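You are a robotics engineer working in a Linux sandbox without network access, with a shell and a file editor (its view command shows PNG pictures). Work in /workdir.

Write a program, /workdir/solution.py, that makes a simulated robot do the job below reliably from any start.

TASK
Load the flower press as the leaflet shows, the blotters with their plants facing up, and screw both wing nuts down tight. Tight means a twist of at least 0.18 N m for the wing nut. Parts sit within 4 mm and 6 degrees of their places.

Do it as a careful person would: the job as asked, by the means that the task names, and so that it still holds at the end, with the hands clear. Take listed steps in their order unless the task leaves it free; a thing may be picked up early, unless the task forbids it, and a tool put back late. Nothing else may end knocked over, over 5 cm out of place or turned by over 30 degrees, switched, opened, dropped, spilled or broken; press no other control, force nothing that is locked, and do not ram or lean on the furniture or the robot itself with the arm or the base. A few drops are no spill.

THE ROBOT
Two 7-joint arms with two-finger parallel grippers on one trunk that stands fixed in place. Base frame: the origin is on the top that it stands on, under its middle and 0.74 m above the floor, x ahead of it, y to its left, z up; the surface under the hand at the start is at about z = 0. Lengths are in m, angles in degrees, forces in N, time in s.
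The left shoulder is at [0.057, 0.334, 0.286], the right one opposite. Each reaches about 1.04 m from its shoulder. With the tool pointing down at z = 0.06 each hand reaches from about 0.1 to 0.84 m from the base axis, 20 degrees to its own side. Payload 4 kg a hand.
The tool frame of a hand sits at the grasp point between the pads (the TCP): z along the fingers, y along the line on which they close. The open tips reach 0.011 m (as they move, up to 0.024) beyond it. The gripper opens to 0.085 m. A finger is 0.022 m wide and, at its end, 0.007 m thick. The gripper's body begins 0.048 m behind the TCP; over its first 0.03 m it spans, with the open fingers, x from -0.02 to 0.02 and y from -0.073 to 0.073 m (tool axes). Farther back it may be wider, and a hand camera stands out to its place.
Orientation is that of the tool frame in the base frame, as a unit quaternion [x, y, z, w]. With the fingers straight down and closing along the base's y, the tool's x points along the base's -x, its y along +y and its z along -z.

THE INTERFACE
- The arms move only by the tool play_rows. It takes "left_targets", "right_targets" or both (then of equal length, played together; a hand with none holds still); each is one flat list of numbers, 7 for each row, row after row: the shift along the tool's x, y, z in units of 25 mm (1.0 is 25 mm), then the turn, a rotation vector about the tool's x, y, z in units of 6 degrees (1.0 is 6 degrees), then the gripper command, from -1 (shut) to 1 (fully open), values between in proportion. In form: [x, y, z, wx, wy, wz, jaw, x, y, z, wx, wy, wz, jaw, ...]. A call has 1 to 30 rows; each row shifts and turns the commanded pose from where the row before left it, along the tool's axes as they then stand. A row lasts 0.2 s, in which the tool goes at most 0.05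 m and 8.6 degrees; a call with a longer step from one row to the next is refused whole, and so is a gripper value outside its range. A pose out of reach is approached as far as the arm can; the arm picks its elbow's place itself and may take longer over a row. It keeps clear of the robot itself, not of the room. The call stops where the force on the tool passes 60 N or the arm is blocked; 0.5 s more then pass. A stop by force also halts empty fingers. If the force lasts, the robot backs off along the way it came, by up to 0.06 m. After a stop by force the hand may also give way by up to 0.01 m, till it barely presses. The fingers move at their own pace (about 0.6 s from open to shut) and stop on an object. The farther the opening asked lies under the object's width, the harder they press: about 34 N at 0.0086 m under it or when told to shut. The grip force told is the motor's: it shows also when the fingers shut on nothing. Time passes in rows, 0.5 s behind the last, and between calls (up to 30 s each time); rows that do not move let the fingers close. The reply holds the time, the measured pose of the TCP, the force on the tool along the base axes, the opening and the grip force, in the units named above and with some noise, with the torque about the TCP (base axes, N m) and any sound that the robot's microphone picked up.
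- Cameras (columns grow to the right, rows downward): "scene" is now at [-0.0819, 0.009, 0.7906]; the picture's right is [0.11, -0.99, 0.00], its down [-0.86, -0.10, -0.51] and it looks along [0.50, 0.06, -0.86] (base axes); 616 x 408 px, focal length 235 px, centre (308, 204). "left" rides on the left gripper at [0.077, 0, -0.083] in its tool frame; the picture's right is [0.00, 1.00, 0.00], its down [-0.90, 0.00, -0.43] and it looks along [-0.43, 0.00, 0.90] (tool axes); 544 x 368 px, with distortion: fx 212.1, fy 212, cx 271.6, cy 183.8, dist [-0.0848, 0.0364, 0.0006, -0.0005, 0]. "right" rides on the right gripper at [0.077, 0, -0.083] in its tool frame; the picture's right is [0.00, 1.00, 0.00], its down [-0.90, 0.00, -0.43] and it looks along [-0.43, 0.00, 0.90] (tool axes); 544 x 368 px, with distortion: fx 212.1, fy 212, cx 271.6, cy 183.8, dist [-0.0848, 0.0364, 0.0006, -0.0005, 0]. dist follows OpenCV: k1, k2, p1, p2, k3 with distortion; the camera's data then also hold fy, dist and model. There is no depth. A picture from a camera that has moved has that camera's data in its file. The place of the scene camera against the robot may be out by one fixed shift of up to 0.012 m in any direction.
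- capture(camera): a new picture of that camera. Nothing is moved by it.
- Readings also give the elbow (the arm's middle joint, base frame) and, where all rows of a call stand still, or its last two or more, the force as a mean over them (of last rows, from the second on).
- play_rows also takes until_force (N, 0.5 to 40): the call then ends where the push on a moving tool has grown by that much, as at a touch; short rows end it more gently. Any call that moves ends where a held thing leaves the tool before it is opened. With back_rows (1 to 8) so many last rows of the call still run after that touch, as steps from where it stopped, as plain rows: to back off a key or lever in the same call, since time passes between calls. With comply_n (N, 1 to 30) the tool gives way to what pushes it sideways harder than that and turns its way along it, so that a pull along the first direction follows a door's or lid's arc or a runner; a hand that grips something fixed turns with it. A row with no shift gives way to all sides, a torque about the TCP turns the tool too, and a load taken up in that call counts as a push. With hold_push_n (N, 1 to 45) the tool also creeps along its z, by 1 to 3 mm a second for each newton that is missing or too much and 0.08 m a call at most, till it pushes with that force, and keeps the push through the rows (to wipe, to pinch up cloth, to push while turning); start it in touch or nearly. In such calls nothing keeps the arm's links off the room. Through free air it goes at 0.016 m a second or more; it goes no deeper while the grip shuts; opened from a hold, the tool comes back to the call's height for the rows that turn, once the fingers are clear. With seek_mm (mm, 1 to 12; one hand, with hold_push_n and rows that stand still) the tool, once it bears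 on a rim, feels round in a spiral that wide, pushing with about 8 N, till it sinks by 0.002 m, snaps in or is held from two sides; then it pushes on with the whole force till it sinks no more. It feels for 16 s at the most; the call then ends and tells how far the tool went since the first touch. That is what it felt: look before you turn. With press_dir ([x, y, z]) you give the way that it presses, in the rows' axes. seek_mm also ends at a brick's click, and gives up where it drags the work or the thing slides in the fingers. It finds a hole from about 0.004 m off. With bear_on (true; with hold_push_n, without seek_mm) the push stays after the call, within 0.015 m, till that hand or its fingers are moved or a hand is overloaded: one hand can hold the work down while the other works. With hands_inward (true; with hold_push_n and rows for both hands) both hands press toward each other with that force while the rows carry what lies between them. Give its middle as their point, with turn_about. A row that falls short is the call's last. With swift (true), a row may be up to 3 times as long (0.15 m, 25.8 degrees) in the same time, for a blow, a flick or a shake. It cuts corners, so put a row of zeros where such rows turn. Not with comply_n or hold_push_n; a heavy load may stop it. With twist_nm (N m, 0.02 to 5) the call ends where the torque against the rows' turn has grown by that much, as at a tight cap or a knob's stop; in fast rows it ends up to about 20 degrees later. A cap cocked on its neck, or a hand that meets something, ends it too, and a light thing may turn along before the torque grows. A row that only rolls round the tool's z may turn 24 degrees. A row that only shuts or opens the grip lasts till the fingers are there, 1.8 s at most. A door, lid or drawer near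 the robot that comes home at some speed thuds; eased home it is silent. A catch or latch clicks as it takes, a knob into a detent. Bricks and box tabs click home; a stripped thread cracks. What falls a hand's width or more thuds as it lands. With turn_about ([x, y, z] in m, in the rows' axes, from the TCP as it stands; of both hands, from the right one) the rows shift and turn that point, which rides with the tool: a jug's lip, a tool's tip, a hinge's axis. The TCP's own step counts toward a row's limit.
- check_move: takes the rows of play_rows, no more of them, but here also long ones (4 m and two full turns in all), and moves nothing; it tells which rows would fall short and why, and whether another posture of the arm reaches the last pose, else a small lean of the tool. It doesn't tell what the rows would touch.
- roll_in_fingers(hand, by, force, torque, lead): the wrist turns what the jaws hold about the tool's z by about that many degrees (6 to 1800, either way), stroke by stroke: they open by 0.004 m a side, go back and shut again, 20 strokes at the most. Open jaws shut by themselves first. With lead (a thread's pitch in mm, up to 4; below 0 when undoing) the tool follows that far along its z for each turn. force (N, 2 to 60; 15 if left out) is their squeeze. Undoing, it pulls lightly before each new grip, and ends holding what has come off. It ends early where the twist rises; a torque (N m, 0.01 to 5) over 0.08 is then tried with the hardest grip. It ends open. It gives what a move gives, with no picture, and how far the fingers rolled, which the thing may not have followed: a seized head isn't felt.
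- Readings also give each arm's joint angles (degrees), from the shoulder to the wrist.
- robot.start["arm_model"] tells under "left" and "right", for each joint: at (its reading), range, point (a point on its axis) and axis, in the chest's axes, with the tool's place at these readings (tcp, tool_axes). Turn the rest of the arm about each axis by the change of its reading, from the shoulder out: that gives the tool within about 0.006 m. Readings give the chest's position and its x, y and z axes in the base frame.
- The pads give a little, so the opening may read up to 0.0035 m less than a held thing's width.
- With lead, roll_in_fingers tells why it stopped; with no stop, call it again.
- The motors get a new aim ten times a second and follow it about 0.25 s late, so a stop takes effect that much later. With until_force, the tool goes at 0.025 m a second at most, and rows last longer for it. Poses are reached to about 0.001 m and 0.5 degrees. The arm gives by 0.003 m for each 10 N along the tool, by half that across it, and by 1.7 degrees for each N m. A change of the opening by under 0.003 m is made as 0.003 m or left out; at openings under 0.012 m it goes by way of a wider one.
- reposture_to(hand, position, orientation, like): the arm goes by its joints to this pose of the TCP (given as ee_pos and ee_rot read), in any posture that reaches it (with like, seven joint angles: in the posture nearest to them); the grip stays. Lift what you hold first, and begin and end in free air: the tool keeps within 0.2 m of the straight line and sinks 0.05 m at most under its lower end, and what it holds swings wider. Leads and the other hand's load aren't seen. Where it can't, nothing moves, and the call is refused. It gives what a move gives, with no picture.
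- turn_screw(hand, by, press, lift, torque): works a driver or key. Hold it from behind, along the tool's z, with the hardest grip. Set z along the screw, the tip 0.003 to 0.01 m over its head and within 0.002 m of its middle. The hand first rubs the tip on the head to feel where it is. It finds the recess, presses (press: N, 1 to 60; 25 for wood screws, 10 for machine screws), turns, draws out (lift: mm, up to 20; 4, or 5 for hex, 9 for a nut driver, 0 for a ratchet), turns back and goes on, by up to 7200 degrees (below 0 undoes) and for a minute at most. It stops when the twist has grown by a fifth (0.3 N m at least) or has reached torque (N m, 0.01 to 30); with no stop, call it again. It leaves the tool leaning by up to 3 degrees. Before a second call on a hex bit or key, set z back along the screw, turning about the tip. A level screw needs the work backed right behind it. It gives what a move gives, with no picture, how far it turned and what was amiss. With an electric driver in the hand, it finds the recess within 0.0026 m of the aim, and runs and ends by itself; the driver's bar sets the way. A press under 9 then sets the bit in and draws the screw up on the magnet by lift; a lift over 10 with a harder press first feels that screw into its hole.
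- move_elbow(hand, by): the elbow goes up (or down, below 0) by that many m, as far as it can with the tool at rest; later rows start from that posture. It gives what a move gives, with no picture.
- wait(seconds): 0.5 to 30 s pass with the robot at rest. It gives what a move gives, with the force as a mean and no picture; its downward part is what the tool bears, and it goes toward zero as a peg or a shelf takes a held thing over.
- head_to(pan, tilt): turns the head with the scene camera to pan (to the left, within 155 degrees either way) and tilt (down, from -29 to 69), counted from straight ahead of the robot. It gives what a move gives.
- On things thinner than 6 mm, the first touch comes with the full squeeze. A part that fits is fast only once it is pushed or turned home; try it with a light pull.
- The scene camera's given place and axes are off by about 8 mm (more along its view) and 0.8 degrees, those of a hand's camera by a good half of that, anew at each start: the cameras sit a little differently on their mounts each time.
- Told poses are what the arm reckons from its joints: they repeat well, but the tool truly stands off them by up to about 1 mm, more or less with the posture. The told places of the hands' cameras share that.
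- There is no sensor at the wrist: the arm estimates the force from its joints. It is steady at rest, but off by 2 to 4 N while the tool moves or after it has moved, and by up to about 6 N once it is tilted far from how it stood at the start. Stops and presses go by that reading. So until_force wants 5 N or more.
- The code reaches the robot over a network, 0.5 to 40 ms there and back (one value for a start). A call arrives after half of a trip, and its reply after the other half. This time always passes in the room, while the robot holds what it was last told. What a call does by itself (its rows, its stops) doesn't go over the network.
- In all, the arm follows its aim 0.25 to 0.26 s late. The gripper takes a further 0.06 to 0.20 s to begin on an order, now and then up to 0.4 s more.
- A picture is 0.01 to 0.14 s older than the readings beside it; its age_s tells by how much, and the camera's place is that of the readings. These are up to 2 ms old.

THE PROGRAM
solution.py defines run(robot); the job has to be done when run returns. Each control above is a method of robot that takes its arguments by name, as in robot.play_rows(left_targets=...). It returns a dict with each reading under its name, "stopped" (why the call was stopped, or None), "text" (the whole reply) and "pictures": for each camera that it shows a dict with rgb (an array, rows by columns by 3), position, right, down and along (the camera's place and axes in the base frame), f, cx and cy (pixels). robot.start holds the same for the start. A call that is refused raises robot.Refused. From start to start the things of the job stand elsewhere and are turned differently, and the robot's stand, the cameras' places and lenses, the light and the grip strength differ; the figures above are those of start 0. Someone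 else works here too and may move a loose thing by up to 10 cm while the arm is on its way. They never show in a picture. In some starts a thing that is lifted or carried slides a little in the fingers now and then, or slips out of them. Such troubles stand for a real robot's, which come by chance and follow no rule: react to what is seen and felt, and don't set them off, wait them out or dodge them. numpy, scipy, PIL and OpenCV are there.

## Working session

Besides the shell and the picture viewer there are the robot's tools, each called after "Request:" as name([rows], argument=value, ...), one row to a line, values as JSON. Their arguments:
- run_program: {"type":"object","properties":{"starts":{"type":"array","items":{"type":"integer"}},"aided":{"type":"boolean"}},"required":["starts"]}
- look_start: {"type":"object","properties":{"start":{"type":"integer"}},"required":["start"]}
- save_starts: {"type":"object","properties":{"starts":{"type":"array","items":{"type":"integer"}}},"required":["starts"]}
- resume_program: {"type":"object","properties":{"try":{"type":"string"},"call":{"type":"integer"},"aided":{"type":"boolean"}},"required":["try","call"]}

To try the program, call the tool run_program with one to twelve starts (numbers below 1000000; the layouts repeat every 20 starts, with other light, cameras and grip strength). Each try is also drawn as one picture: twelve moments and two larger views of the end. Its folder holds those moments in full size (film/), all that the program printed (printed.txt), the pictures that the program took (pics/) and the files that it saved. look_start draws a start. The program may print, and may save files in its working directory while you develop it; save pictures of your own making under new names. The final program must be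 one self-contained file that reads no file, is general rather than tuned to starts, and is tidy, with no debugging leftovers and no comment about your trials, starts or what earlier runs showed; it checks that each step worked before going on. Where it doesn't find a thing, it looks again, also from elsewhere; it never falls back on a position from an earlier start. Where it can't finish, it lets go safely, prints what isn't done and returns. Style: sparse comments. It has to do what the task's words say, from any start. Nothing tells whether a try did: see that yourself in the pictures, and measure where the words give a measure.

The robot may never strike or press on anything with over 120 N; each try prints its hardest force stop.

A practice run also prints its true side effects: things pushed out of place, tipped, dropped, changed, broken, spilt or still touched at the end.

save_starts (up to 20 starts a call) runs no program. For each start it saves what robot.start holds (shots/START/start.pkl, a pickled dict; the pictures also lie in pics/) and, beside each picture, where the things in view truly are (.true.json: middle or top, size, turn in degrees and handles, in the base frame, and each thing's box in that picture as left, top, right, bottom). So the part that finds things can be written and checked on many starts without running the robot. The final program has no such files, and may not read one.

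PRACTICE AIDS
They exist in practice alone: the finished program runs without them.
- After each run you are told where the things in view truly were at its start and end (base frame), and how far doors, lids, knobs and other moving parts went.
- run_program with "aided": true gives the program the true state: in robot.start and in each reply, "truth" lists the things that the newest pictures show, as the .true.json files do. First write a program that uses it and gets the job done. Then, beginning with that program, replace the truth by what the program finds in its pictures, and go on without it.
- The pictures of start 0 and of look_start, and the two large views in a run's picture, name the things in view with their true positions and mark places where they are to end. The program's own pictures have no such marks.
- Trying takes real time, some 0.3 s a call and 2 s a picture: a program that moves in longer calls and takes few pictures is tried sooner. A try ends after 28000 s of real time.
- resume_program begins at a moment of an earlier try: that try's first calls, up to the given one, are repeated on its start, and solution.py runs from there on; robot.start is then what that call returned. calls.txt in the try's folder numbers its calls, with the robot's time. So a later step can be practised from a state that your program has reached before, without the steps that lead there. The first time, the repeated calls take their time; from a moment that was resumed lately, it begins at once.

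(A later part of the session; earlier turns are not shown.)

```bash
cd /workdir; mkdir -p dev; cat > dev/tab.py <<'E'
import json,pickle,sys
for s in range(20):
    d=pickle.load(open(f'shots/{s}/start.pkl','rb'))
    T={}
    for c in('scene','left','right'):
        for t in json.load(open(f'shots/{s}/pics/000_{c}.true.json'))['things']:
            T[(t['name'],tuple(t['centre']))]=t
    print('==',s,d['left_ee_pos'],d['right_ee_pos'],d['head pan, tilt'],d['chest position'],d['pictures']['scene']['position'],d['pictures']['scene']['f'],d['pictures']['left']['f'],d['left_ee_rot'])
    for k in sorted(T):
        t=T[k]; print('  ',t['name'],t['centre'],t['size'],t['yaw'],t['tilt'],{a:b for a,b in t.items() if a not in('name','centre','size','yaw','tilt','box','foot_top_z')} or '')
E
python3 dev/tab.py; python3 -c "
import cv2,numpy,scipy;print(cv2.__version__,numpy.__version__,scipy.__version__)
from PIL import Image
for k in range(5):
    im=Image.new('RGB',(616*2*3//2,408*2*3//2))
    for i in range(4):
        im.paste(Image.open(f'shots/{k*4+i}/pics/000_scene.png').resize((924,612),Image.LANCZOS),(i%2*924,i//2*612))
    im.save(f'dev/sc{k}.png')
"
```

```text
== 0 [0.4086, 0.6319, 0.2947] [0.3762, 0.0043, 0.2803] [6.5, 59.5] [0.0001, 0.0002, 0.2859] [-0.0819  0.009   0.7906] 234.9 212.1 [0.0, 1.0, 0.0, 0.0]
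   ark mast [0.725, 0.795, 0.068] [0.012, 0.012, 0.125] -135.0 0 
   corrugated card [0.216, 0.11, 0.016] [0.17, 0.054, 0.004] -154.0 0 
   corrugated card [0.294, -0.052, 0.016] [0.17, 0.054, 0.004] -154.0 0 
   corrugated card [0.56, 0.428, 0.016] [0.17, 0.054, 0.004] -137.0 0 
   daisy blotter [0.255, 0.029, 0.016] [0.17, 0.054, 0.003] -154.0 0 
   fern blotter [0.622, 0.362, 0.016] [0.17, 0.054, 0.003] -137.0 0 
   flower press leaflet [0.655, 0.041, 0.133] [0.42, 0.193, 0.265] -137.0 0 
   press bottom board [0.453, 0.198, 0.032] [0.17, 0.054, 0.054] -135.0 0 
   press top board [0.683, 0.297, 0.02] [0.17, 0.054, 0.012] -137.0 0 
   round mold tube [0.163, -0.191, 0.038] [0.044, 0.044, 0.075] -135.0 0 
   sheet rest [0.255, 0.029, 0.007] [0.102, 0.262, 0.014] -154.0 0 
   sheet rest [0.622, 0.362, 0.007] [0.102, 0.262, 0.014] -137.0 0 
   six-sided mold tube [0.117, -0.088, 0.038] [0.051, 0.044, 0.075] -143.0 0 
   square mold tube [0.064, -0.156, 0.038] [0.044, 0.044, 0.075] -123.0 0 
   wing nut [0.413, 0.363, 0.009] [0.033, 0.018, 0.018] 84.0 0 
   wing nut [0.427, 0.434, 0.009] [0.033, 0.018, 0.018] 65.0 0 
== 1 [0.4107, 0.3565, 0.3359] [0.3751, -0.0196, 0.3239] [25.9, 56.7] [-0.0001, -0.0, 0.2858] [-0.0856  0.0362  0.7946] 306.7 212.1 [-0.001, 1.0, 0.0, 0.0]
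   corrugated card [0.207, 0.143, 0.016] [0.17, 0.054, 0.004] -144.0 0 
   corrugated card [0.312, -0.004, 0.016] [0.17, 0.054, 0.004] -144.0 0 
   corrugated card [0.553, 0.426, 0.016] [0.17, 0.054, 0.004] -135.0 0 
   daisy blotter [0.259, 0.07, 0.016] [0.17, 0.054, 0.003] -144.0 0 
   fern blotter [0.617, 0.362, 0.016] [0.17, 0.054, 0.003] -135.0 0 
   flower press leaflet [0.653, 0.042, 0.133] [0.42, 0.193, 0.265] -137.0 0 
   press bottom board [0.453, 0.198, 0.032] [0.17, 0.054, 0.054] -135.0 0 
   press top board [0.432, 0.483, 0.006] [0.17, 0.054, 0.012] -167.0 0 
   round mold tube [0.163, -0.191, 0.038] [0.044, 0.044, 0.075] -135.0 0 
   sheet rest [0.259, 0.07, 0.007] [0.102, 0.262, 0.014] -144.0 0 
   sheet rest [0.617, 0.362, 0.007] [0.102, 0.262, 0.014] -135.0 0 
   six-sided mold tube [0.117, -0.088, 0.038] [0.051, 0.044, 0.075] -143.0 0 
   square mold tube [0.064, -0.156, 0.038] [0.044, 0.044, 0.075] -123.0 0 
   wing nut [0.475, 0.072, 0.009] [0.033, 0.018, 0.018] 147.0 0 
   wing nut [0.581, 0.205, 0.009] [0.033, 0.018, 0.018] -138.0 0 
== 2 [0.3631, 0.098, 0.3429] [0.4211, -0.1869, 0.3329] [-4.9, 65.6] [-0.0, 0.0001, 0.2858] [-0.091  -0.0059  0.7826] 287.2 212.1 [0.0, 1.0, 0.0, 0.0]
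   corrugated card [0.183, -0.242, 0.016] [0.17, 0.054, 0.004] -80.0 0 
   corrugated card [0.229, 0.233, 0.016] [0.17, 0.054, 0.004] -88.0 0 
   corrugated card [0.361, -0.212, 0.016] [0.17, 0.054, 0.004] -80.0 0 
   daisy blotter [0.272, -0.227, 0.016] [0.17, 0.054, 0.003] -80.0 0 
   fern blotter [0.319, 0.236, 0.016] [0.17, 0.054, 0.003] -88.0 0 
   flower press leaflet [0.602, 0.01, 0.133] [0.42, 0.193, 0.265] -91.0 0 
   press bottom board [0.33, 0.01, 0.032] [0.17, 0.054, 0.054] -90.0 0 
   press top board [0.39, 0.333, 0.015] [0.17, 0.054, 0.012] -59.0 7 
   round mold tube [0.4, -0.47, 0.038] [0.044, 0.044, 0.075] -90.0 0 
   sheet rest [0.272, -0.227, 0.007] [0.102, 0.262, 0.014] -80.0 0 
   sheet rest [0.319, 0.236, 0.007] [0.102, 0.262, 0.014] -88.0 0 
   six-sided mold tube [0.295, -0.43, 0.038] [0.051, 0.044, 0.075] -98.0 0 
   wing nut [0.087, 0.135, 0.009] [0.033, 0.018, 0.018] 83.0 0 
   wing nut [0.178, -0.12, 0.009] [0.033, 0.018, 0.018] 97.0 0 
== 3 [0.475, 0.5771, 0.243] [0.3755, -0.0205, 0.3042] [6.9, 61.2] [0.0, -0.0, 0.2859] [-0.0846  0.0091  0.7882] 265.9 212.1 [0.001, 1.0, 0.0, 0.0]
   ark mast [0.689, 0.76, 0.068] [0.012, 0.012, 0.125] -135.0 0 
   corrugated card [0.18, 0.031, 0.016] [0.17, 0.054, 0.004] -135.0 0 
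   corrugated card [0.307, -0.097, 0.016] [0.17, 0.054, 0.004] -135.0 0 
   corrugated card [0.479, 0.412, 0.016] [0.17, 0.054, 0.004] -119.0 0 
   daisy blotter [0.243, -0.033, 0.016] [0.17, 0.054, 0.003] -135.0 0 
   fern blotter [0.558, 0.368, 0.016] [0.17, 0.054, 0.003] -119.0 0 
   flower press leaflet [0.597, -0.035, 0.133] [0.42, 0.193, 0.265] -137.0 0 
   mast stand [0.689, 0.76, 0.011] [0.06, 0.06, 0.022] -135.0 0 
   press bottom board [0.417, 0.163, 0.032] [0.17, 0.054, 0.054] -135.0 0 
   press top board [0.525, 0.113, 0.006] [0.17, 0.054, 0.012] -139.0 0 
   purple peg doll [0.619, 0.873, 0.027] [0.021, 0.02, 0.054] 135.0 0 
   sheet rest [0.243, -0.033, 0.007] [0.102, 0.262, 0.014] -135.0 0 
   sheet rest [0.558, 0.368, 0.007] [0.102, 0.262, 0.014] -119.0 0 
   six-sided mold tube [0.081, -0.124, 0.038] [0.051, 0.044, 0.075] -143.0 0 
   wing nut [0.145, 0.19, 0.009] [0.033, 0.018, 0.018] -54.0 0 
   wing nut [0.317, 0.207, 0.009] [0.033, 0.018, 0.018] 9.0 0 
== 4 [0.4526, 0.0818, 0.3474] [0.4571, -0.294, 0.331] [-3.3, 65.4] [-0.0001, -0.0002, 0.2858] [-0.0905 -0.004   0.7829] 289.5 212.1 [0.0, 1.0, 0.0, 0.0]
   corrugated card [0.219, -0.234, 0.016] [0.17, 0.054, 0.004] -102.0 0 
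   corrugated card [0.238, 0.283, 0.016] [0.17, 0.054, 0.004] -84.0 0 
   corrugated card [0.395, -0.271, 0.016] [0.17, 0.054, 0.004] -102.0 0 
   daisy blotter [0.307, -0.252, 0.016] [0.17, 0.054, 0.003] -102.0 0 
   fern blotter [0.327, 0.291, 0.016] [0.17, 0.054, 0.003] -84.0 0 
   flower press leaflet [0.591, 0.063, 0.133] [0.42, 0.193, 0.265] -89.0 0 
   press bottom board [0.33, 0.01, 0.032] [0.17, 0.054, 0.054] -90.0 0 
   press top board [0.396, 0.271, 0.02] [0.17, 0.054, 0.012] -75.0 0 
   round mold tube [0.4, -0.47, 0.038] [0.044, 0.044, 0.075] -90.0 0 
   sheet rest [0.307, -0.252, 0.007] [0.102, 0.262, 0.014] -102.0 0 
   sheet rest [0.328, 0.291, 0.007] [0.102, 0.262, 0.014] -84.0 0 
   six-sided mold tube [0.295, -0.43, 0.038] [0.051, 0.044, 0.075] -98.0 0 
   square mold tube [0.305, -0.515, 0.038] [0.044, 0.044, 0.075] -78.0 0 
   wing nut [0.104, -0.085, 0.009] [0.033, 0.018, 0.018] -147.0 0 
   wing nut [0.192, -0.037, 0.009] [0.033, 0.018, 0.018] 153.0 0 
== 5 [0.4444, 0.118, 0.3002] [0.4568, -0.295, 0.3209] [10.7, 62.2] [0.0002, 0.0001, 0.2858] [-0.0867  0.0138  0.787 ] 283.4 212.1 [0.0, 1.0, 0.0, 0.0]
   corrugated card [0.211, -0.268, 0.016] [0.17, 0.054, 0.004] -80.0 0 
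   corrugated card [0.227, 0.261, 0.016] [0.17, 0.054, 0.004] -83.0 0 
   corrugated card [0.388, -0.238, 0.016] [0.17, 0.054, 0.004] -80.0 0 
   daisy blotter [0.299, -0.253, 0.016] [0.17, 0.054, 0.003] -80.0 0 
   fern blotter [0.317, 0.272, 0.016] [0.17, 0.054, 0.003] -83.0 0 
   flower press leaflet [0.589, -0.041, 0.133] [0.42, 0.193, 0.265] -90.0 0 
   press bottom board [0.33, 0.01, 0.032] [0.17, 0.054, 0.054] -90.0 0 
   press top board [0.406, 0.282, 0.02] [0.17, 0.054, 0.012] -83.0 0 
   round mold tube [0.4, -0.47, 0.038] [0.044, 0.044, 0.075] -90.0 0 
   sheet rest [0.299, -0.253, 0.007] [0.102, 0.262, 0.014] -80.0 0 
   sheet rest [0.317, 0.272, 0.007] [0.102, 0.262, 0.014] -83.0 0 
   six-sided mold tube [0.295, -0.43, 0.038] [0.051, 0.044, 0.075] -98.0 0 
   square mold tube [0.305, -0.515, 0.038] [0.044, 0.044, 0.075] -78.0 0 
   wing nut [0.22, -0.004, 0.009] [0.033, 0.018, 0.018] 49.0 0 
   wing nut [0.431, 0.035, 0.009] [0.033, 0.018, 0.018] 131.0 0 
== 6 [0.272, 0.7439, 0.2962] [0.4557, -0.0589, 0.2672] [12.0, 59.1] [-0.0001, 0.0001, 0.2858] [-0.0825  0.0165  0.7912] 304.7 212.1 [-0.001, 1.0, 0.0, -0.001]
   corrugated card [0.167, 0.069, 0.016] [0.17, 0.054, 0.004] -145.0 0 
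   corrugated card [0.269, -0.079, 0.016] [0.17, 0.054, 0.004] -145.0 0 
   corrugated card [0.51, 0.415, 0.016] [0.17, 0.054, 0.004] -121.0 0 
   daisy blotter [0.218, -0.005, 0.016] [0.17, 0.054, 0.003] -145.0 0 
   fern blotter [0.587, 0.369, 0.016] [0.17, 0.054, 0.003] -121.0 0 
   flower press leaflet [0.635, 0.015, 0.133] [0.42, 0.193, 0.265] -138.0 0 
   press bottom board [0.417, 0.163, 0.032] [0.17, 0.054, 0.054] -135.0 0 
   press top board [0.664, 0.322, 0.02] [0.17, 0.054, 0.012] -121.0 0 
   round mold tube [0.127, -0.226, 0.038] [0.044, 0.044, 0.075] -135.0 0 
   sheet rest [0.218, -0.005, 0.007] [0.102, 0.262, 0.014] -145.0 0 
   six-sided mold tube [0.081, -0.124, 0.038] [0.051, 0.044, 0.075] -143.0 0 
   wing nut [0.488, 0.093, 0.009] [0.033, 0.018, 0.018] 93.0 0 
   wing nut [0.564, 0.168, 0.009] [0.033, 0.018, 0.018] -94.0 0 
== 7 [0.4871, 0.3401, 0.3379] [0.5359, -0.0876, 0.2645] [17.7, 57.7] [-0.0, 0.0, 0.2857] [-0.0826  0.0247  0.793 ] 244.6 212.1 [0.0, 1.0, 0.0, 0.0]
   corrugated card [0.169, 0.312, 0.016] [0.17, 0.054, 0.004] -80.0 0 
   corrugated card [0.251, -0.126, 0.016] [0.17, 0.054, 0.004] -109.0 0 
   corrugated card [0.421, -0.186, 0.016] [0.17, 0.054, 0.004] -109.0 0 
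   daisy blotter [0.336, -0.156, 0.016] [0.17, 0.054, 0.003] -109.0 0 
   fern blotter [0.257, 0.328, 0.016] [0.17, 0.054, 0.003] -80.0 0 
   flower press leaflet [0.592, 0.121, 0.133] [0.42, 0.193, 0.265] -91.0 0 
   press bottom board [0.33, 0.11, 0.032] [0.17, 0.054, 0.054] -90.0 0 
   press top board [0.346, 0.344, 0.02] [0.17, 0.054, 0.012] -80.0 0 
   round mold tube [0.4, -0.37, 0.038] [0.044, 0.044, 0.075] -90.0 0 
   sheet rest [0.257, 0.328, 0.007] [0.102, 0.262, 0.014] -80.0 0 
   sheet rest [0.336, -0.156, 0.007] [0.102, 0.262, 0.014] -109.0 0 
   six-sided mold tube [0.295, -0.33, 0.038] [0.051, 0.044, 0.075] -98.0 0 
   wing nut [0.193, 0.09, 0.009] [0.033, 0.018, 0.018] -67.0 0 
== 8 [0.4126, 0.4664, 0.3486] [0.375, 0.0221, 0.3396] [18.7, 57.9] [0.0001, -0.0001, 0.2857] [-0.0834  0.0259  0.7927] 280.4 212.1 [0.0, 1.0, 0.001, 0.001]
   corrugated card [0.185, 0.204, 0.016] [0.17, 0.054, 0.004] -164.0 0 
   corrugated card [0.234, 0.03, 0.016] [0.17, 0.054, 0.004] -164.0 0 
   corrugated card [0.495, 0.478, 0.016] [0.17, 0.054, 0.004] -124.0 0 
   daisy blotter [0.21, 0.117, 0.016] [0.17, 0.054, 0.003] -164.0 0 
   fern blotter [0.57, 0.428, 0.016] [0.17, 0.054, 0.003] -124.0 0 
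   flower press leaflet [0.663, 0.04, 0.133] [0.42, 0.193, 0.265] -136.0 0 
   press bottom board [0.453, 0.198, 0.032] [0.17, 0.054, 0.054] -135.0 0 
   press top board [0.645, 0.378, 0.02] [0.17, 0.054, 0.012] -124.0 0 
   round mold tube [0.163, -0.191, 0.038] [0.044, 0.044, 0.075] -135.0 0 
   sheet rest [0.21, 0.117, 0.007] [0.102, 0.262, 0.014] -164.0 0 
   sheet rest [0.57, 0.428, 0.007] [0.102, 0.262, 0.014] -124.0 0 
   six-sided mold tube [0.117, -0.088, 0.038] [0.051, 0.044, 0.075] -143.0 0 
   wing nut [0.545, 0.115, 0.009] [0.033, 0.018, 0.018] -164.0 0 
   wing nut [0.571, 0.186, 0.009] [0.033, 0.018, 0.018] -112.0 0 
== 9 [0.5158, 0.5471, 0.2638] [0.3762, 0.0079, 0.3153] [11.7, 58.9] [0.0, -0.0002, 0.2857] [-0.0821  0.0162  0.7914] 269.4 212.1 [0.0, 1.0, 0.0, 0.001]
   ark mast [0.689, 0.76, 0.068] [0.012, 0.012, 0.125] -135.0 0 
   cabin roof [0.81, 0.718, 0.027] [0.108, 0.088, 0.053] -135.0 0 
   corrugated card [0.145, 0.118, 0.016] [0.17, 0.054, 0.004] -156.0 0 
   corrugated card [0.219, -0.046, 0.016] [0.17, 0.054, 0.004] -156.0 0 
   corrugated card [0.535, 0.418, 0.016] [0.17, 0.054, 0.004] -129.0 0 
   daisy blotter [0.182, 0.036, 0.016] [0.17, 0.054, 0.003] -156.0 0 
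   fern blotter [0.605, 0.361, 0.016] [0.17, 0.054, 0.003] -129.0 0 
   flower press leaflet [0.6, -0.039, 0.133] [0.42, 0.193, 0.265] -136.0 0 
   mast stand [0.689, 0.76, 0.011] [0.06, 0.06, 0.022] -135.0 0 
   press bottom board [0.417, 0.163, 0.032] [0.17, 0.054, 0.054] -135.0 0 
   press top board [0.8, 0.221, 0.006] [0.17, 0.054, 0.012] -43.0 0 
   purple peg doll [0.619, 0.873, 0.027] [0.021, 0.02, 0.054] 135.0 0 
   sheet rest [0.182, 0.036, 0.007] [0.102, 0.262, 0.014] -156.0 0 
   sheet rest [0.605, 0.361, 0.007] [0.102, 0.262, 0.014] -129.0 0 
   wing nut [0.415, 0.295, 0.009] [0.033, 0.018, 0.018] 62.0 0 
   wing nut [0.479, 0.066, 0.009] [0.033, 0.018, 0.018] -153.0 0 
== 10 [0.2063, 0.7809, 0.2851] [0.4508, 0.0906, 0.2901] [48.4, 62.5] [0.0001, 0.0001, 0.2859] [-0.1108  0.0555  0.7866] 291.5 212.1 [0.0, 1.0, 0.0, 0.0]
   ark mast [0.05, 1.075, 0.068] [0.012, 0.012, 0.125] -90.0 0 
   candle mold leaflet [0.544, -0.255, 0.133] [0.42, 0.193, 0.265] -90.0 0 
   corrugated card [0.15, 0.187, 0.016] [0.17, 0.054, 0.004] -83.0 0 
   corrugated card [0.189, 0.721, 0.016] [0.17, 0.054, 0.004] -97.0 0 
   corrugated card [0.329, 0.21, 0.016] [0.17, 0.054, 0.004] -83.0 0 
   daisy blotter [0.24, 0.199, 0.016] [0.17, 0.054, 0.003] -83.0 0 
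   fern blotter [0.278, 0.71, 0.016] [0.17, 0.054, 0.003] -97.0 0 
   flower press leaflet [0.535, 0.411, 0.133] [0.42, 0.193, 0.265] -92.0 0 
   press top board [0.446, 0.727, 0.016] [0.17, 0.054, 0.012] 166.0 7 
   round mold tube [0.35, -0.02, 0.038] [0.044, 0.044, 0.075] -90.0 0 
   sheet rest [0.24, 0.199, 0.007] [0.102, 0.262, 0.014] -83.0 0 
   sheet rest [0.278, 0.71, 0.007] [0.102, 0.262, 0.014] -97.0 0 
   six-sided mold tube [0.245, 0.02, 0.038] [0.051, 0.044, 0.075] -98.0 0 
   square mold tube [0.255, -0.065, 0.038] [0.044, 0.044, 0.075] -78.0 0 
   wing nut [0.125, 0.563, 0.009] [0.033, 0.018, 0.018] 165.0 0 
   wing nut [0.224, 0.33, 0.009] [0.033, 0.018, 0.018] 17.0 0 
== 11 [0.4806, 0.3851, 0.2901] [0.4484, -0.1011, 0.2452] [11.5, 67.7] [-0.0, 0.0001, 0.2858] [-0.0954  0.0131  0.7802] 268.1 212.1 [0.0, 1.0, 0.0, 0.0]
   corrugated card [0.062, -0.155, 0.016] [0.17, 0.054, 0.004] -91.0 0 
   corrugated card [0.178, 0.273, 0.016] [0.17, 0.054, 0.004] -88.0 0 
   corrugated card [0.242, -0.158, 0.016] [0.17, 0.054, 0.004] -91.0 0 
   daisy blotter [0.152, -0.156, 0.016] [0.17, 0.054, 0.003] -91.0 0 
   fern blotter [0.268, 0.275, 0.016] [0.17, 0.054, 0.003] -88.0 0 
   flower press leaflet [0.538, 0.049, 0.133] [0.42, 0.193, 0.265] -86.0 0 
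   grooved mullion [0.58, 0.701, 0.081] [0.016, 0.018, 0.149] 90.0 0 
   press bottom board [0.28, 0.06, 0.032] [0.17, 0.054, 0.054] -90.0 0 
   press top board [0.358, 0.278, 0.02] [0.17, 0.054, 0.012] -88.0 0 
   round mold tube [0.35, -0.42, 0.038] [0.044, 0.044, 0.075] -90.0 0 
   sheet rest [0.152, -0.156, 0.007] [0.102, 0.262, 0.014] -91.0 0 
   sheet rest [0.268, 0.275, 0.007] [0.102, 0.262, 0.014] -88.0 0 
   six-sided mold tube [0.245, -0.38, 0.038] [0.051, 0.044, 0.075] -98.0 0 
   wing nut [0.051, 0.163, 0.009] [0.033, 0.018, 0.018] 108.0 0 
   wing nut [0.166, 0.068, 0.009] [0.033, 0.018, 0.018] 2.0 0 
== 12 [0.4302, 0.1627, 0.3418] [0.4575, -0.2949, 0.2632] [13.3, 68.8] [-0.0001, -0.0001, 0.2858] [-0.0976  0.0148  0.779 ] 295.2 212.1 [0.001, 1.0, 0.0, 0.0]
   corrugated card [0.211, -0.233, 0.016] [0.17, 0.054, 0.004] -102.0 0 
   corrugated card [0.241, 0.301, 0.016] [0.17, 0.054, 0.004] -98.0 0 
   corrugated card [0.387, -0.27, 0.016] [0.17, 0.054, 0.004] -102.0 0 
   daisy blotter [0.299, -0.251, 0.016] [0.17, 0.054, 0.003] -102.0 0 
   fern blotter [0.33, 0.289, 0.016] [0.17, 0.054, 0.003] -98.0 0 
   flower press leaflet [0.582, 0.007, 0.133] [0.42, 0.193, 0.265] -89.0 0 
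   press bottom board [0.33, 0.01, 0.032] [0.17, 0.054, 0.054] -90.0 0 
   press top board [0.168, 0.035, 0.006] [0.17, 0.054, 0.012] -131.0 0 
   round mold tube [0.4, -0.47, 0.038] [0.044, 0.044, 0.075] -90.0 0 
   sheet rest [0.299, -0.251, 0.007] [0.102, 0.262, 0.014] -102.0 0 
   sheet rest [0.33, 0.289, 0.007] [0.102, 0.262, 0.014] -98.0 0 
   six-sided mold tube [0.295, -0.43, 0.038] [0.051, 0.044, 0.075] -98.0 0 
   square mold tube [0.305, -0.515, 0.038] [0.044, 0.044, 0.075] -78.0 0 
   wing nut [0.149, 0.208, 0.009] [0.033, 0.018, 0.018] -146.0 0 
   wing nut [0.441, 0.06, 0.009] [0.033, 0.018, 0.018] 11.0 0 
== 13 [0.427, 0.3372, 0.3474] [0.3735, -0.0372, 0.3215] [16.1, 59.2] [0.0, -0.0001, 0.2858] [-0.0841  0.022   0.7909] 236.8 212.1 [0.0, 1.0, -0.001, 0.002]
   corrugated card [0.197, 0.063, 0.016] [0.17, 0.054, 0.004] -142.0 0 
   corrugated card [0.307, -0.079, 0.016] [0.17, 0.054, 0.004] -142.0 0 
   corrugated card [0.547, 0.406, 0.016] [0.17, 0.054, 0.004] -123.0 0 
   daisy blotter [0.252, -0.008, 0.016] [0.17, 0.054, 0.003] -142.0 0 
   fern blotter [0.622, 0.356, 0.016] [0.17, 0.054, 0.003] -123.0 0 
   flower press leaflet [0.604, -0.024, 0.133] [0.42, 0.193, 0.265] -135.0 0 
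   press bottom board [0.417, 0.163, 0.032] [0.17, 0.054, 0.054] -135.0 0 
   press top board [0.508, 0.11, 0.006] [0.17, 0.054, 0.012] -119.0 0 
   round mold tube [0.127, -0.226, 0.038] [0.044, 0.044, 0.075] -135.0 0 
   sheet rest [0.252, -0.008, 0.007] [0.102, 0.262, 0.014] -142.0 0 
   sheet rest [0.622, 0.356, 0.007] [0.102, 0.262, 0.014] -123.0 0 
   six-sided mold tube [0.081, -0.124, 0.038] [0.051, 0.044, 0.075] -143.0 0 
   wing nut [0.415, -0.013, 0.009] [0.033, 0.018, 0.018] -146.0 0 
== 14 [0.4246, 0.6463, 0.2871] [0.3729, 0.0496, 0.2422] [26.7, 47.3] [0.0001, 0.0002, 0.2856] [-0.0754  0.0425  0.8091] 239.7 212.1 [0.0, 1.0, 0.001, 0.001]
   corrugated card [0.236, 0.166, 0.016] [0.17, 0.054, 0.004] -129.0 0 
   corrugated card [0.375, 0.052, 0.016] [0.17, 0.054, 0.004] -129.0 0 
   corrugated card [0.585, 0.502, 0.016] [0.17, 0.054, 0.004] -111.0 0 
   daisy blotter [0.306, 0.109, 0.016] [0.17, 0.054, 0.003] -129.0 0 
   fern blotter [0.669, 0.47, 0.016] [0.17, 0.054, 0.003] -111.0 0 
   flower press leaflet [0.645, 0.019, 0.133] [0.42, 0.193, 0.265] -136.0 0 
   press bottom board [0.523, 0.269, 0.032] [0.17, 0.054, 0.054] -135.0 0 
   press top board [0.389, 0.538, 0.006] [0.17, 0.054, 0.012] 81.0 0 
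   round mold tube [0.233, -0.12, 0.038] [0.044, 0.044, 0.075] -135.0 0 
   sheet rest [0.306, 0.109, 0.007] [0.102, 0.262, 0.014] -129.0 0 
   sheet rest [0.669, 0.47, 0.007] [0.102, 0.262, 0.014] -111.0 0 
   six-sided mold tube [0.187, -0.018, 0.038] [0.051, 0.044, 0.075] -143.0 0 
   square mold tube [0.134, -0.085, 0.038] [0.044, 0.044, 0.075] -123.0 0 
   wing nut [0.347, 0.336, 0.009] [0.033, 0.018, 0.018] -78.0 0 
   wing nut [0.55, 0.142, 0.009] [0.033, 0.018, 0.018] 139.0 0 
== 15 [0.4096, 0.6022, 0.3515] [0.3744, 0.038, 0.3084] [35.3, 56.1] [0.0001, -0.0004, 0.2857] [-0.0918  0.0484  0.7955] 301.1 212.1 [0.001, 1.0, 0.0, 0.0]
   candle mold leaflet [0.544, -0.305, 0.133] [0.42, 0.193, 0.265] -90.0 0 
   corrugated card [0.115, 0.171, 0.016] [0.17, 0.054, 0.004] -92.0 0 
   corrugated card [0.264, 0.697, 0.016] [0.17, 0.054, 0.004] -101.0 0 
   corrugated card [0.295, 0.164, 0.016] [0.17, 0.054, 0.004] -92.0 0 
   daisy blotter [0.205, 0.168, 0.016] [0.17, 0.054, 0.003] -92.0 0 
   fern blotter [0.352, 0.68, 0.016] [0.17, 0.054, 0.003] -101.0 0 
   flower press leaflet [0.54, 0.34, 0.133] [0.42, 0.193, 0.265] -88.0 0 
   press bottom board [0.28, 0.41, 0.032] [0.17, 0.054, 0.054] -90.0 0 
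   press top board [0.441, 0.662, 0.02] [0.17, 0.054, 0.012] -101.0 0 
   round mold tube [0.35, -0.07, 0.038] [0.044, 0.044, 0.075] -90.0 0 
   sheet rest [0.205, 0.168, 0.007] [0.102, 0.262, 0.014] -92.0 0 
   sheet rest [0.352, 0.68, 0.007] [0.102, 0.262, 0.014] -101.0 0 
   six-sided mold tube [0.245, -0.03, 0.038] [0.051, 0.044, 0.075] -98.0 0 
   square mold tube [0.255, -0.115, 0.038] [0.044, 0.044, 0.075] -78.0 0 
   wing nut [0.377, 0.439, 0.009] [0.033, 0.018, 0.018] -83.0 0 
   wing nut [0.407, 0.374, 0.009] [0.033, 0.018, 0.018] -100.0 0 
== 16 [0.4581, 0.5421, 0.3454] [0.3751, 0.0241, 0.3372] [38.1, 50.9] [0.0001, 0.0001, 0.2859] [-0.0889  0.0557  0.8032] 313.0 212.1 [0.001, 1.0, -0.001, 0.0]
   corrugated card [0.263, 0.146, 0.016] [0.17, 0.054, 0.004] -129.0 0 
   corrugated card [0.403, 0.033, 0.016] [0.17, 0.054, 0.004] -129.0 0 
   corrugated card [0.586, 0.51, 0.016] [0.17, 0.054, 0.004] -117.0 0 
   daisy blotter [0.333, 0.09, 0.016] [0.17, 0.054, 0.003] -129.0 0 
   fern blotter [0.666, 0.469, 0.016] [0.17, 0.054, 0.003] -117.0 0 
   flower press leaflet [0.703, 0.099, 0.133] [0.42, 0.193, 0.265] -134.0 0 
   press bottom board [0.523, 0.269, 0.032] [0.17, 0.054, 0.054] -135.0 0 
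   press top board [0.548, 0.626, 0.006] [0.17, 0.054, 0.012] -140.0 0 
   round mold tube [0.233, -0.12, 0.038] [0.044, 0.044, 0.075] -135.0 0 
   sheet rest [0.333, 0.09, 0.007] [0.102, 0.262, 0.014] -129.0 0 
   sheet rest [0.666, 0.469, 0.007] [0.102, 0.262, 0.014] -117.0 0 
   six-sided mold tube [0.187, -0.018, 0.038] [0.051, 0.044, 0.075] -143.0 0 
   square mold tube [0.134, -0.085, 0.038] [0.044, 0.044, 0.075] -123.0 0 
   wing nut [0.387, 0.313, 0.009] [0.033, 0.018, 0.018] -163.0 0 
   wing nut [0.507, 0.121, 0.009] [0.033, 0.018, 0.018] 67.0 0 
== 17 [0.4464, 0.1096, 0.3251] [0.4696, -0.2731, 0.2491] [4.0, 53.4] [0.0001, -0.0, 0.2856] [-0.0731  0.006   0.7994] 237.1 212.1 [0.0, 1.0, 0.0, 0.0]
   corrugated card [0.198, 0.298, 0.016] [0.17, 0.054, 0.004] -98.0 0 
   corrugated card [0.216, -0.271, 0.016] [0.17, 0.054, 0.004] -75.0 0 
   corrugated card [0.39, -0.225, 0.016] [0.17, 0.054, 0.004] -75.0 0 
   daisy blotter [0.303, -0.248, 0.016] [0.17, 0.054, 0.003] -75.0 0 
   fern blotter [0.287, 0.286, 0.016] [0.17, 0.054, 0.003] -98.0 0 
   flower press leaflet [0.588, -0.034, 0.133] [0.42, 0.193, 0.265] -87.0 0 
   press bottom board [0.33, 0.01, 0.032] [0.17, 0.054, 0.054] -90.0 0 
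   press top board [0.376, 0.273, 0.02] [0.17, 0.054, 0.012] -98.0 0 
   round mold tube [0.4, -0.47, 0.038] [0.044, 0.044, 0.075] -90.0 0 
   sheet rest [0.287, 0.286, 0.007] [0.102, 0.262, 0.014] -98.0 0 
   sheet rest [0.303, -0.248, 0.007] [0.102, 0.262, 0.014] -75.0 0 
   six-sided mold tube [0.295, -0.43, 0.038] [0.051, 0.044, 0.075] -98.0 0 
   square mold tube [0.305, -0.515, 0.038] [0.044, 0.044, 0.075] -78.0 0 
   wing nut [0.43, 0.073, 0.009] [0.033, 0.018, 0.018] -93.0 0 
== 18 [0.4438, 0.1216, 0.2733] [0.474, -0.2656, 0.2457] [16.8, 56.4] [0.0001, 0.0001, 0.286] [-0.0804  0.024   0.795 ] 296.6 212.1 [0.0, 1.0, 0.0, 0.001]
   corrugated card [0.222, 0.303, 0.016] [0.17, 0.054, 0.004] -101.0 0 
   corrugated card [0.244, -0.249, 0.016] [0.17, 0.054, 0.004] -91.0 0 
   corrugated card [0.424, -0.253, 0.016] [0.17, 0.054, 0.004] -91.0 0 
   daisy blotter [0.334, -0.251, 0.016] [0.17, 0.054, 0.003] -91.0 0 
   fern blotter [0.311, 0.286, 0.016] [0.17, 0.054, 0.003] -101.0 0 
   flower press leaflet [0.598, -0.017, 0.133] [0.42, 0.193, 0.265] -89.0 0 
   press bottom board [0.33, 0.01, 0.032] [0.17, 0.054, 0.054] -90.0 0 
   press top board [0.451, 0.318, 0.017] [0.17, 0.054, 0.012] 152.0 26 
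   round mold tube [0.4, -0.47, 0.038] [0.044, 0.044, 0.075] -90.0 0 
   sheet rest [0.311, 0.286, 0.007] [0.102, 0.262, 0.014] -101.0 0 
   sheet rest [0.334, -0.251, 0.007] [0.102, 0.262, 0.014] -91.0 0 
   six-sided mold tube [0.295, -0.43, 0.038] [0.051, 0.044, 0.075] -98.0 0 
   square mold tube [0.305, -0.515, 0.038] [0.044, 0.044, 0.075] -78.0 0 
   wing nut [0.179, -0.096, 0.009] [0.033, 0.018, 0.018] 2.0 0 
   wing nut [0.464, -0.033, 0.009] [0.033, 0.018, 0.018] 72.0 0 
== 19 [0.4485, 0.103, 0.2737] [0.426, -0.173, 0.296] [1.1, 63.4] [-0.0, -0.0001, 0.2857] [-0.0873  0.0014  0.7854] 278.9 212.1 [0.0, 1.0, 0.0, 0.0]
   corrugated card [0.188, -0.209, 0.016] [0.17, 0.054, 0.004] -111.0 0 
   corrugated card [0.198, 0.246, 0.016] [0.17, 0.054, 0.004] -87.0 0 
   corrugated card [0.356, -0.274, 0.016] [0.17, 0.054, 0.004] -111.0 0 
   daisy blotter [0.272, -0.241, 0.016] [0.17, 0.054, 0.003] -111.0 0 
   fern blotter [0.287, 0.251, 0.016] [0.17, 0.054, 0.003] -87.0 0 
   flower press leaflet [0.588, 0.004, 0.133] [0.42, 0.193, 0.265] -89.0 0 
   press bottom board [0.33, 0.01, 0.032] [0.17, 0.054, 0.054] -90.0 0 
   press top board [0.411, 0.233, 0.02] [0.17, 0.054, 0.012] -79.0 0 
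   round mold tube [0.4, -0.47, 0.038] [0.044, 0.044, 0.075] -90.0 0 
   sheet rest [0.272, -0.241, 0.007] [0.102, 0.262, 0.014] -111.0 0 
   sheet rest [0.287, 0.251, 0.007] [0.102, 0.262, 0.014] -87.0 0 
   six-sided mold tube [0.295, -0.43, 0.038] [0.051, 0.044, 0.075] -98.0 0 
   square mold tube [0.305, -0.515, 0.038] [0.044, 0.044, 0.075] -78.0 0 
   wing nut [0.428, -0.049, 0.009] [0.033, 0.018, 0.018] 134.0 0 
   wing nut [0.446, 0.109, 0.009] [0.033, 0.018, 0.018] -152.0 0 
4.12.0 2.3.5 1.16.1
```

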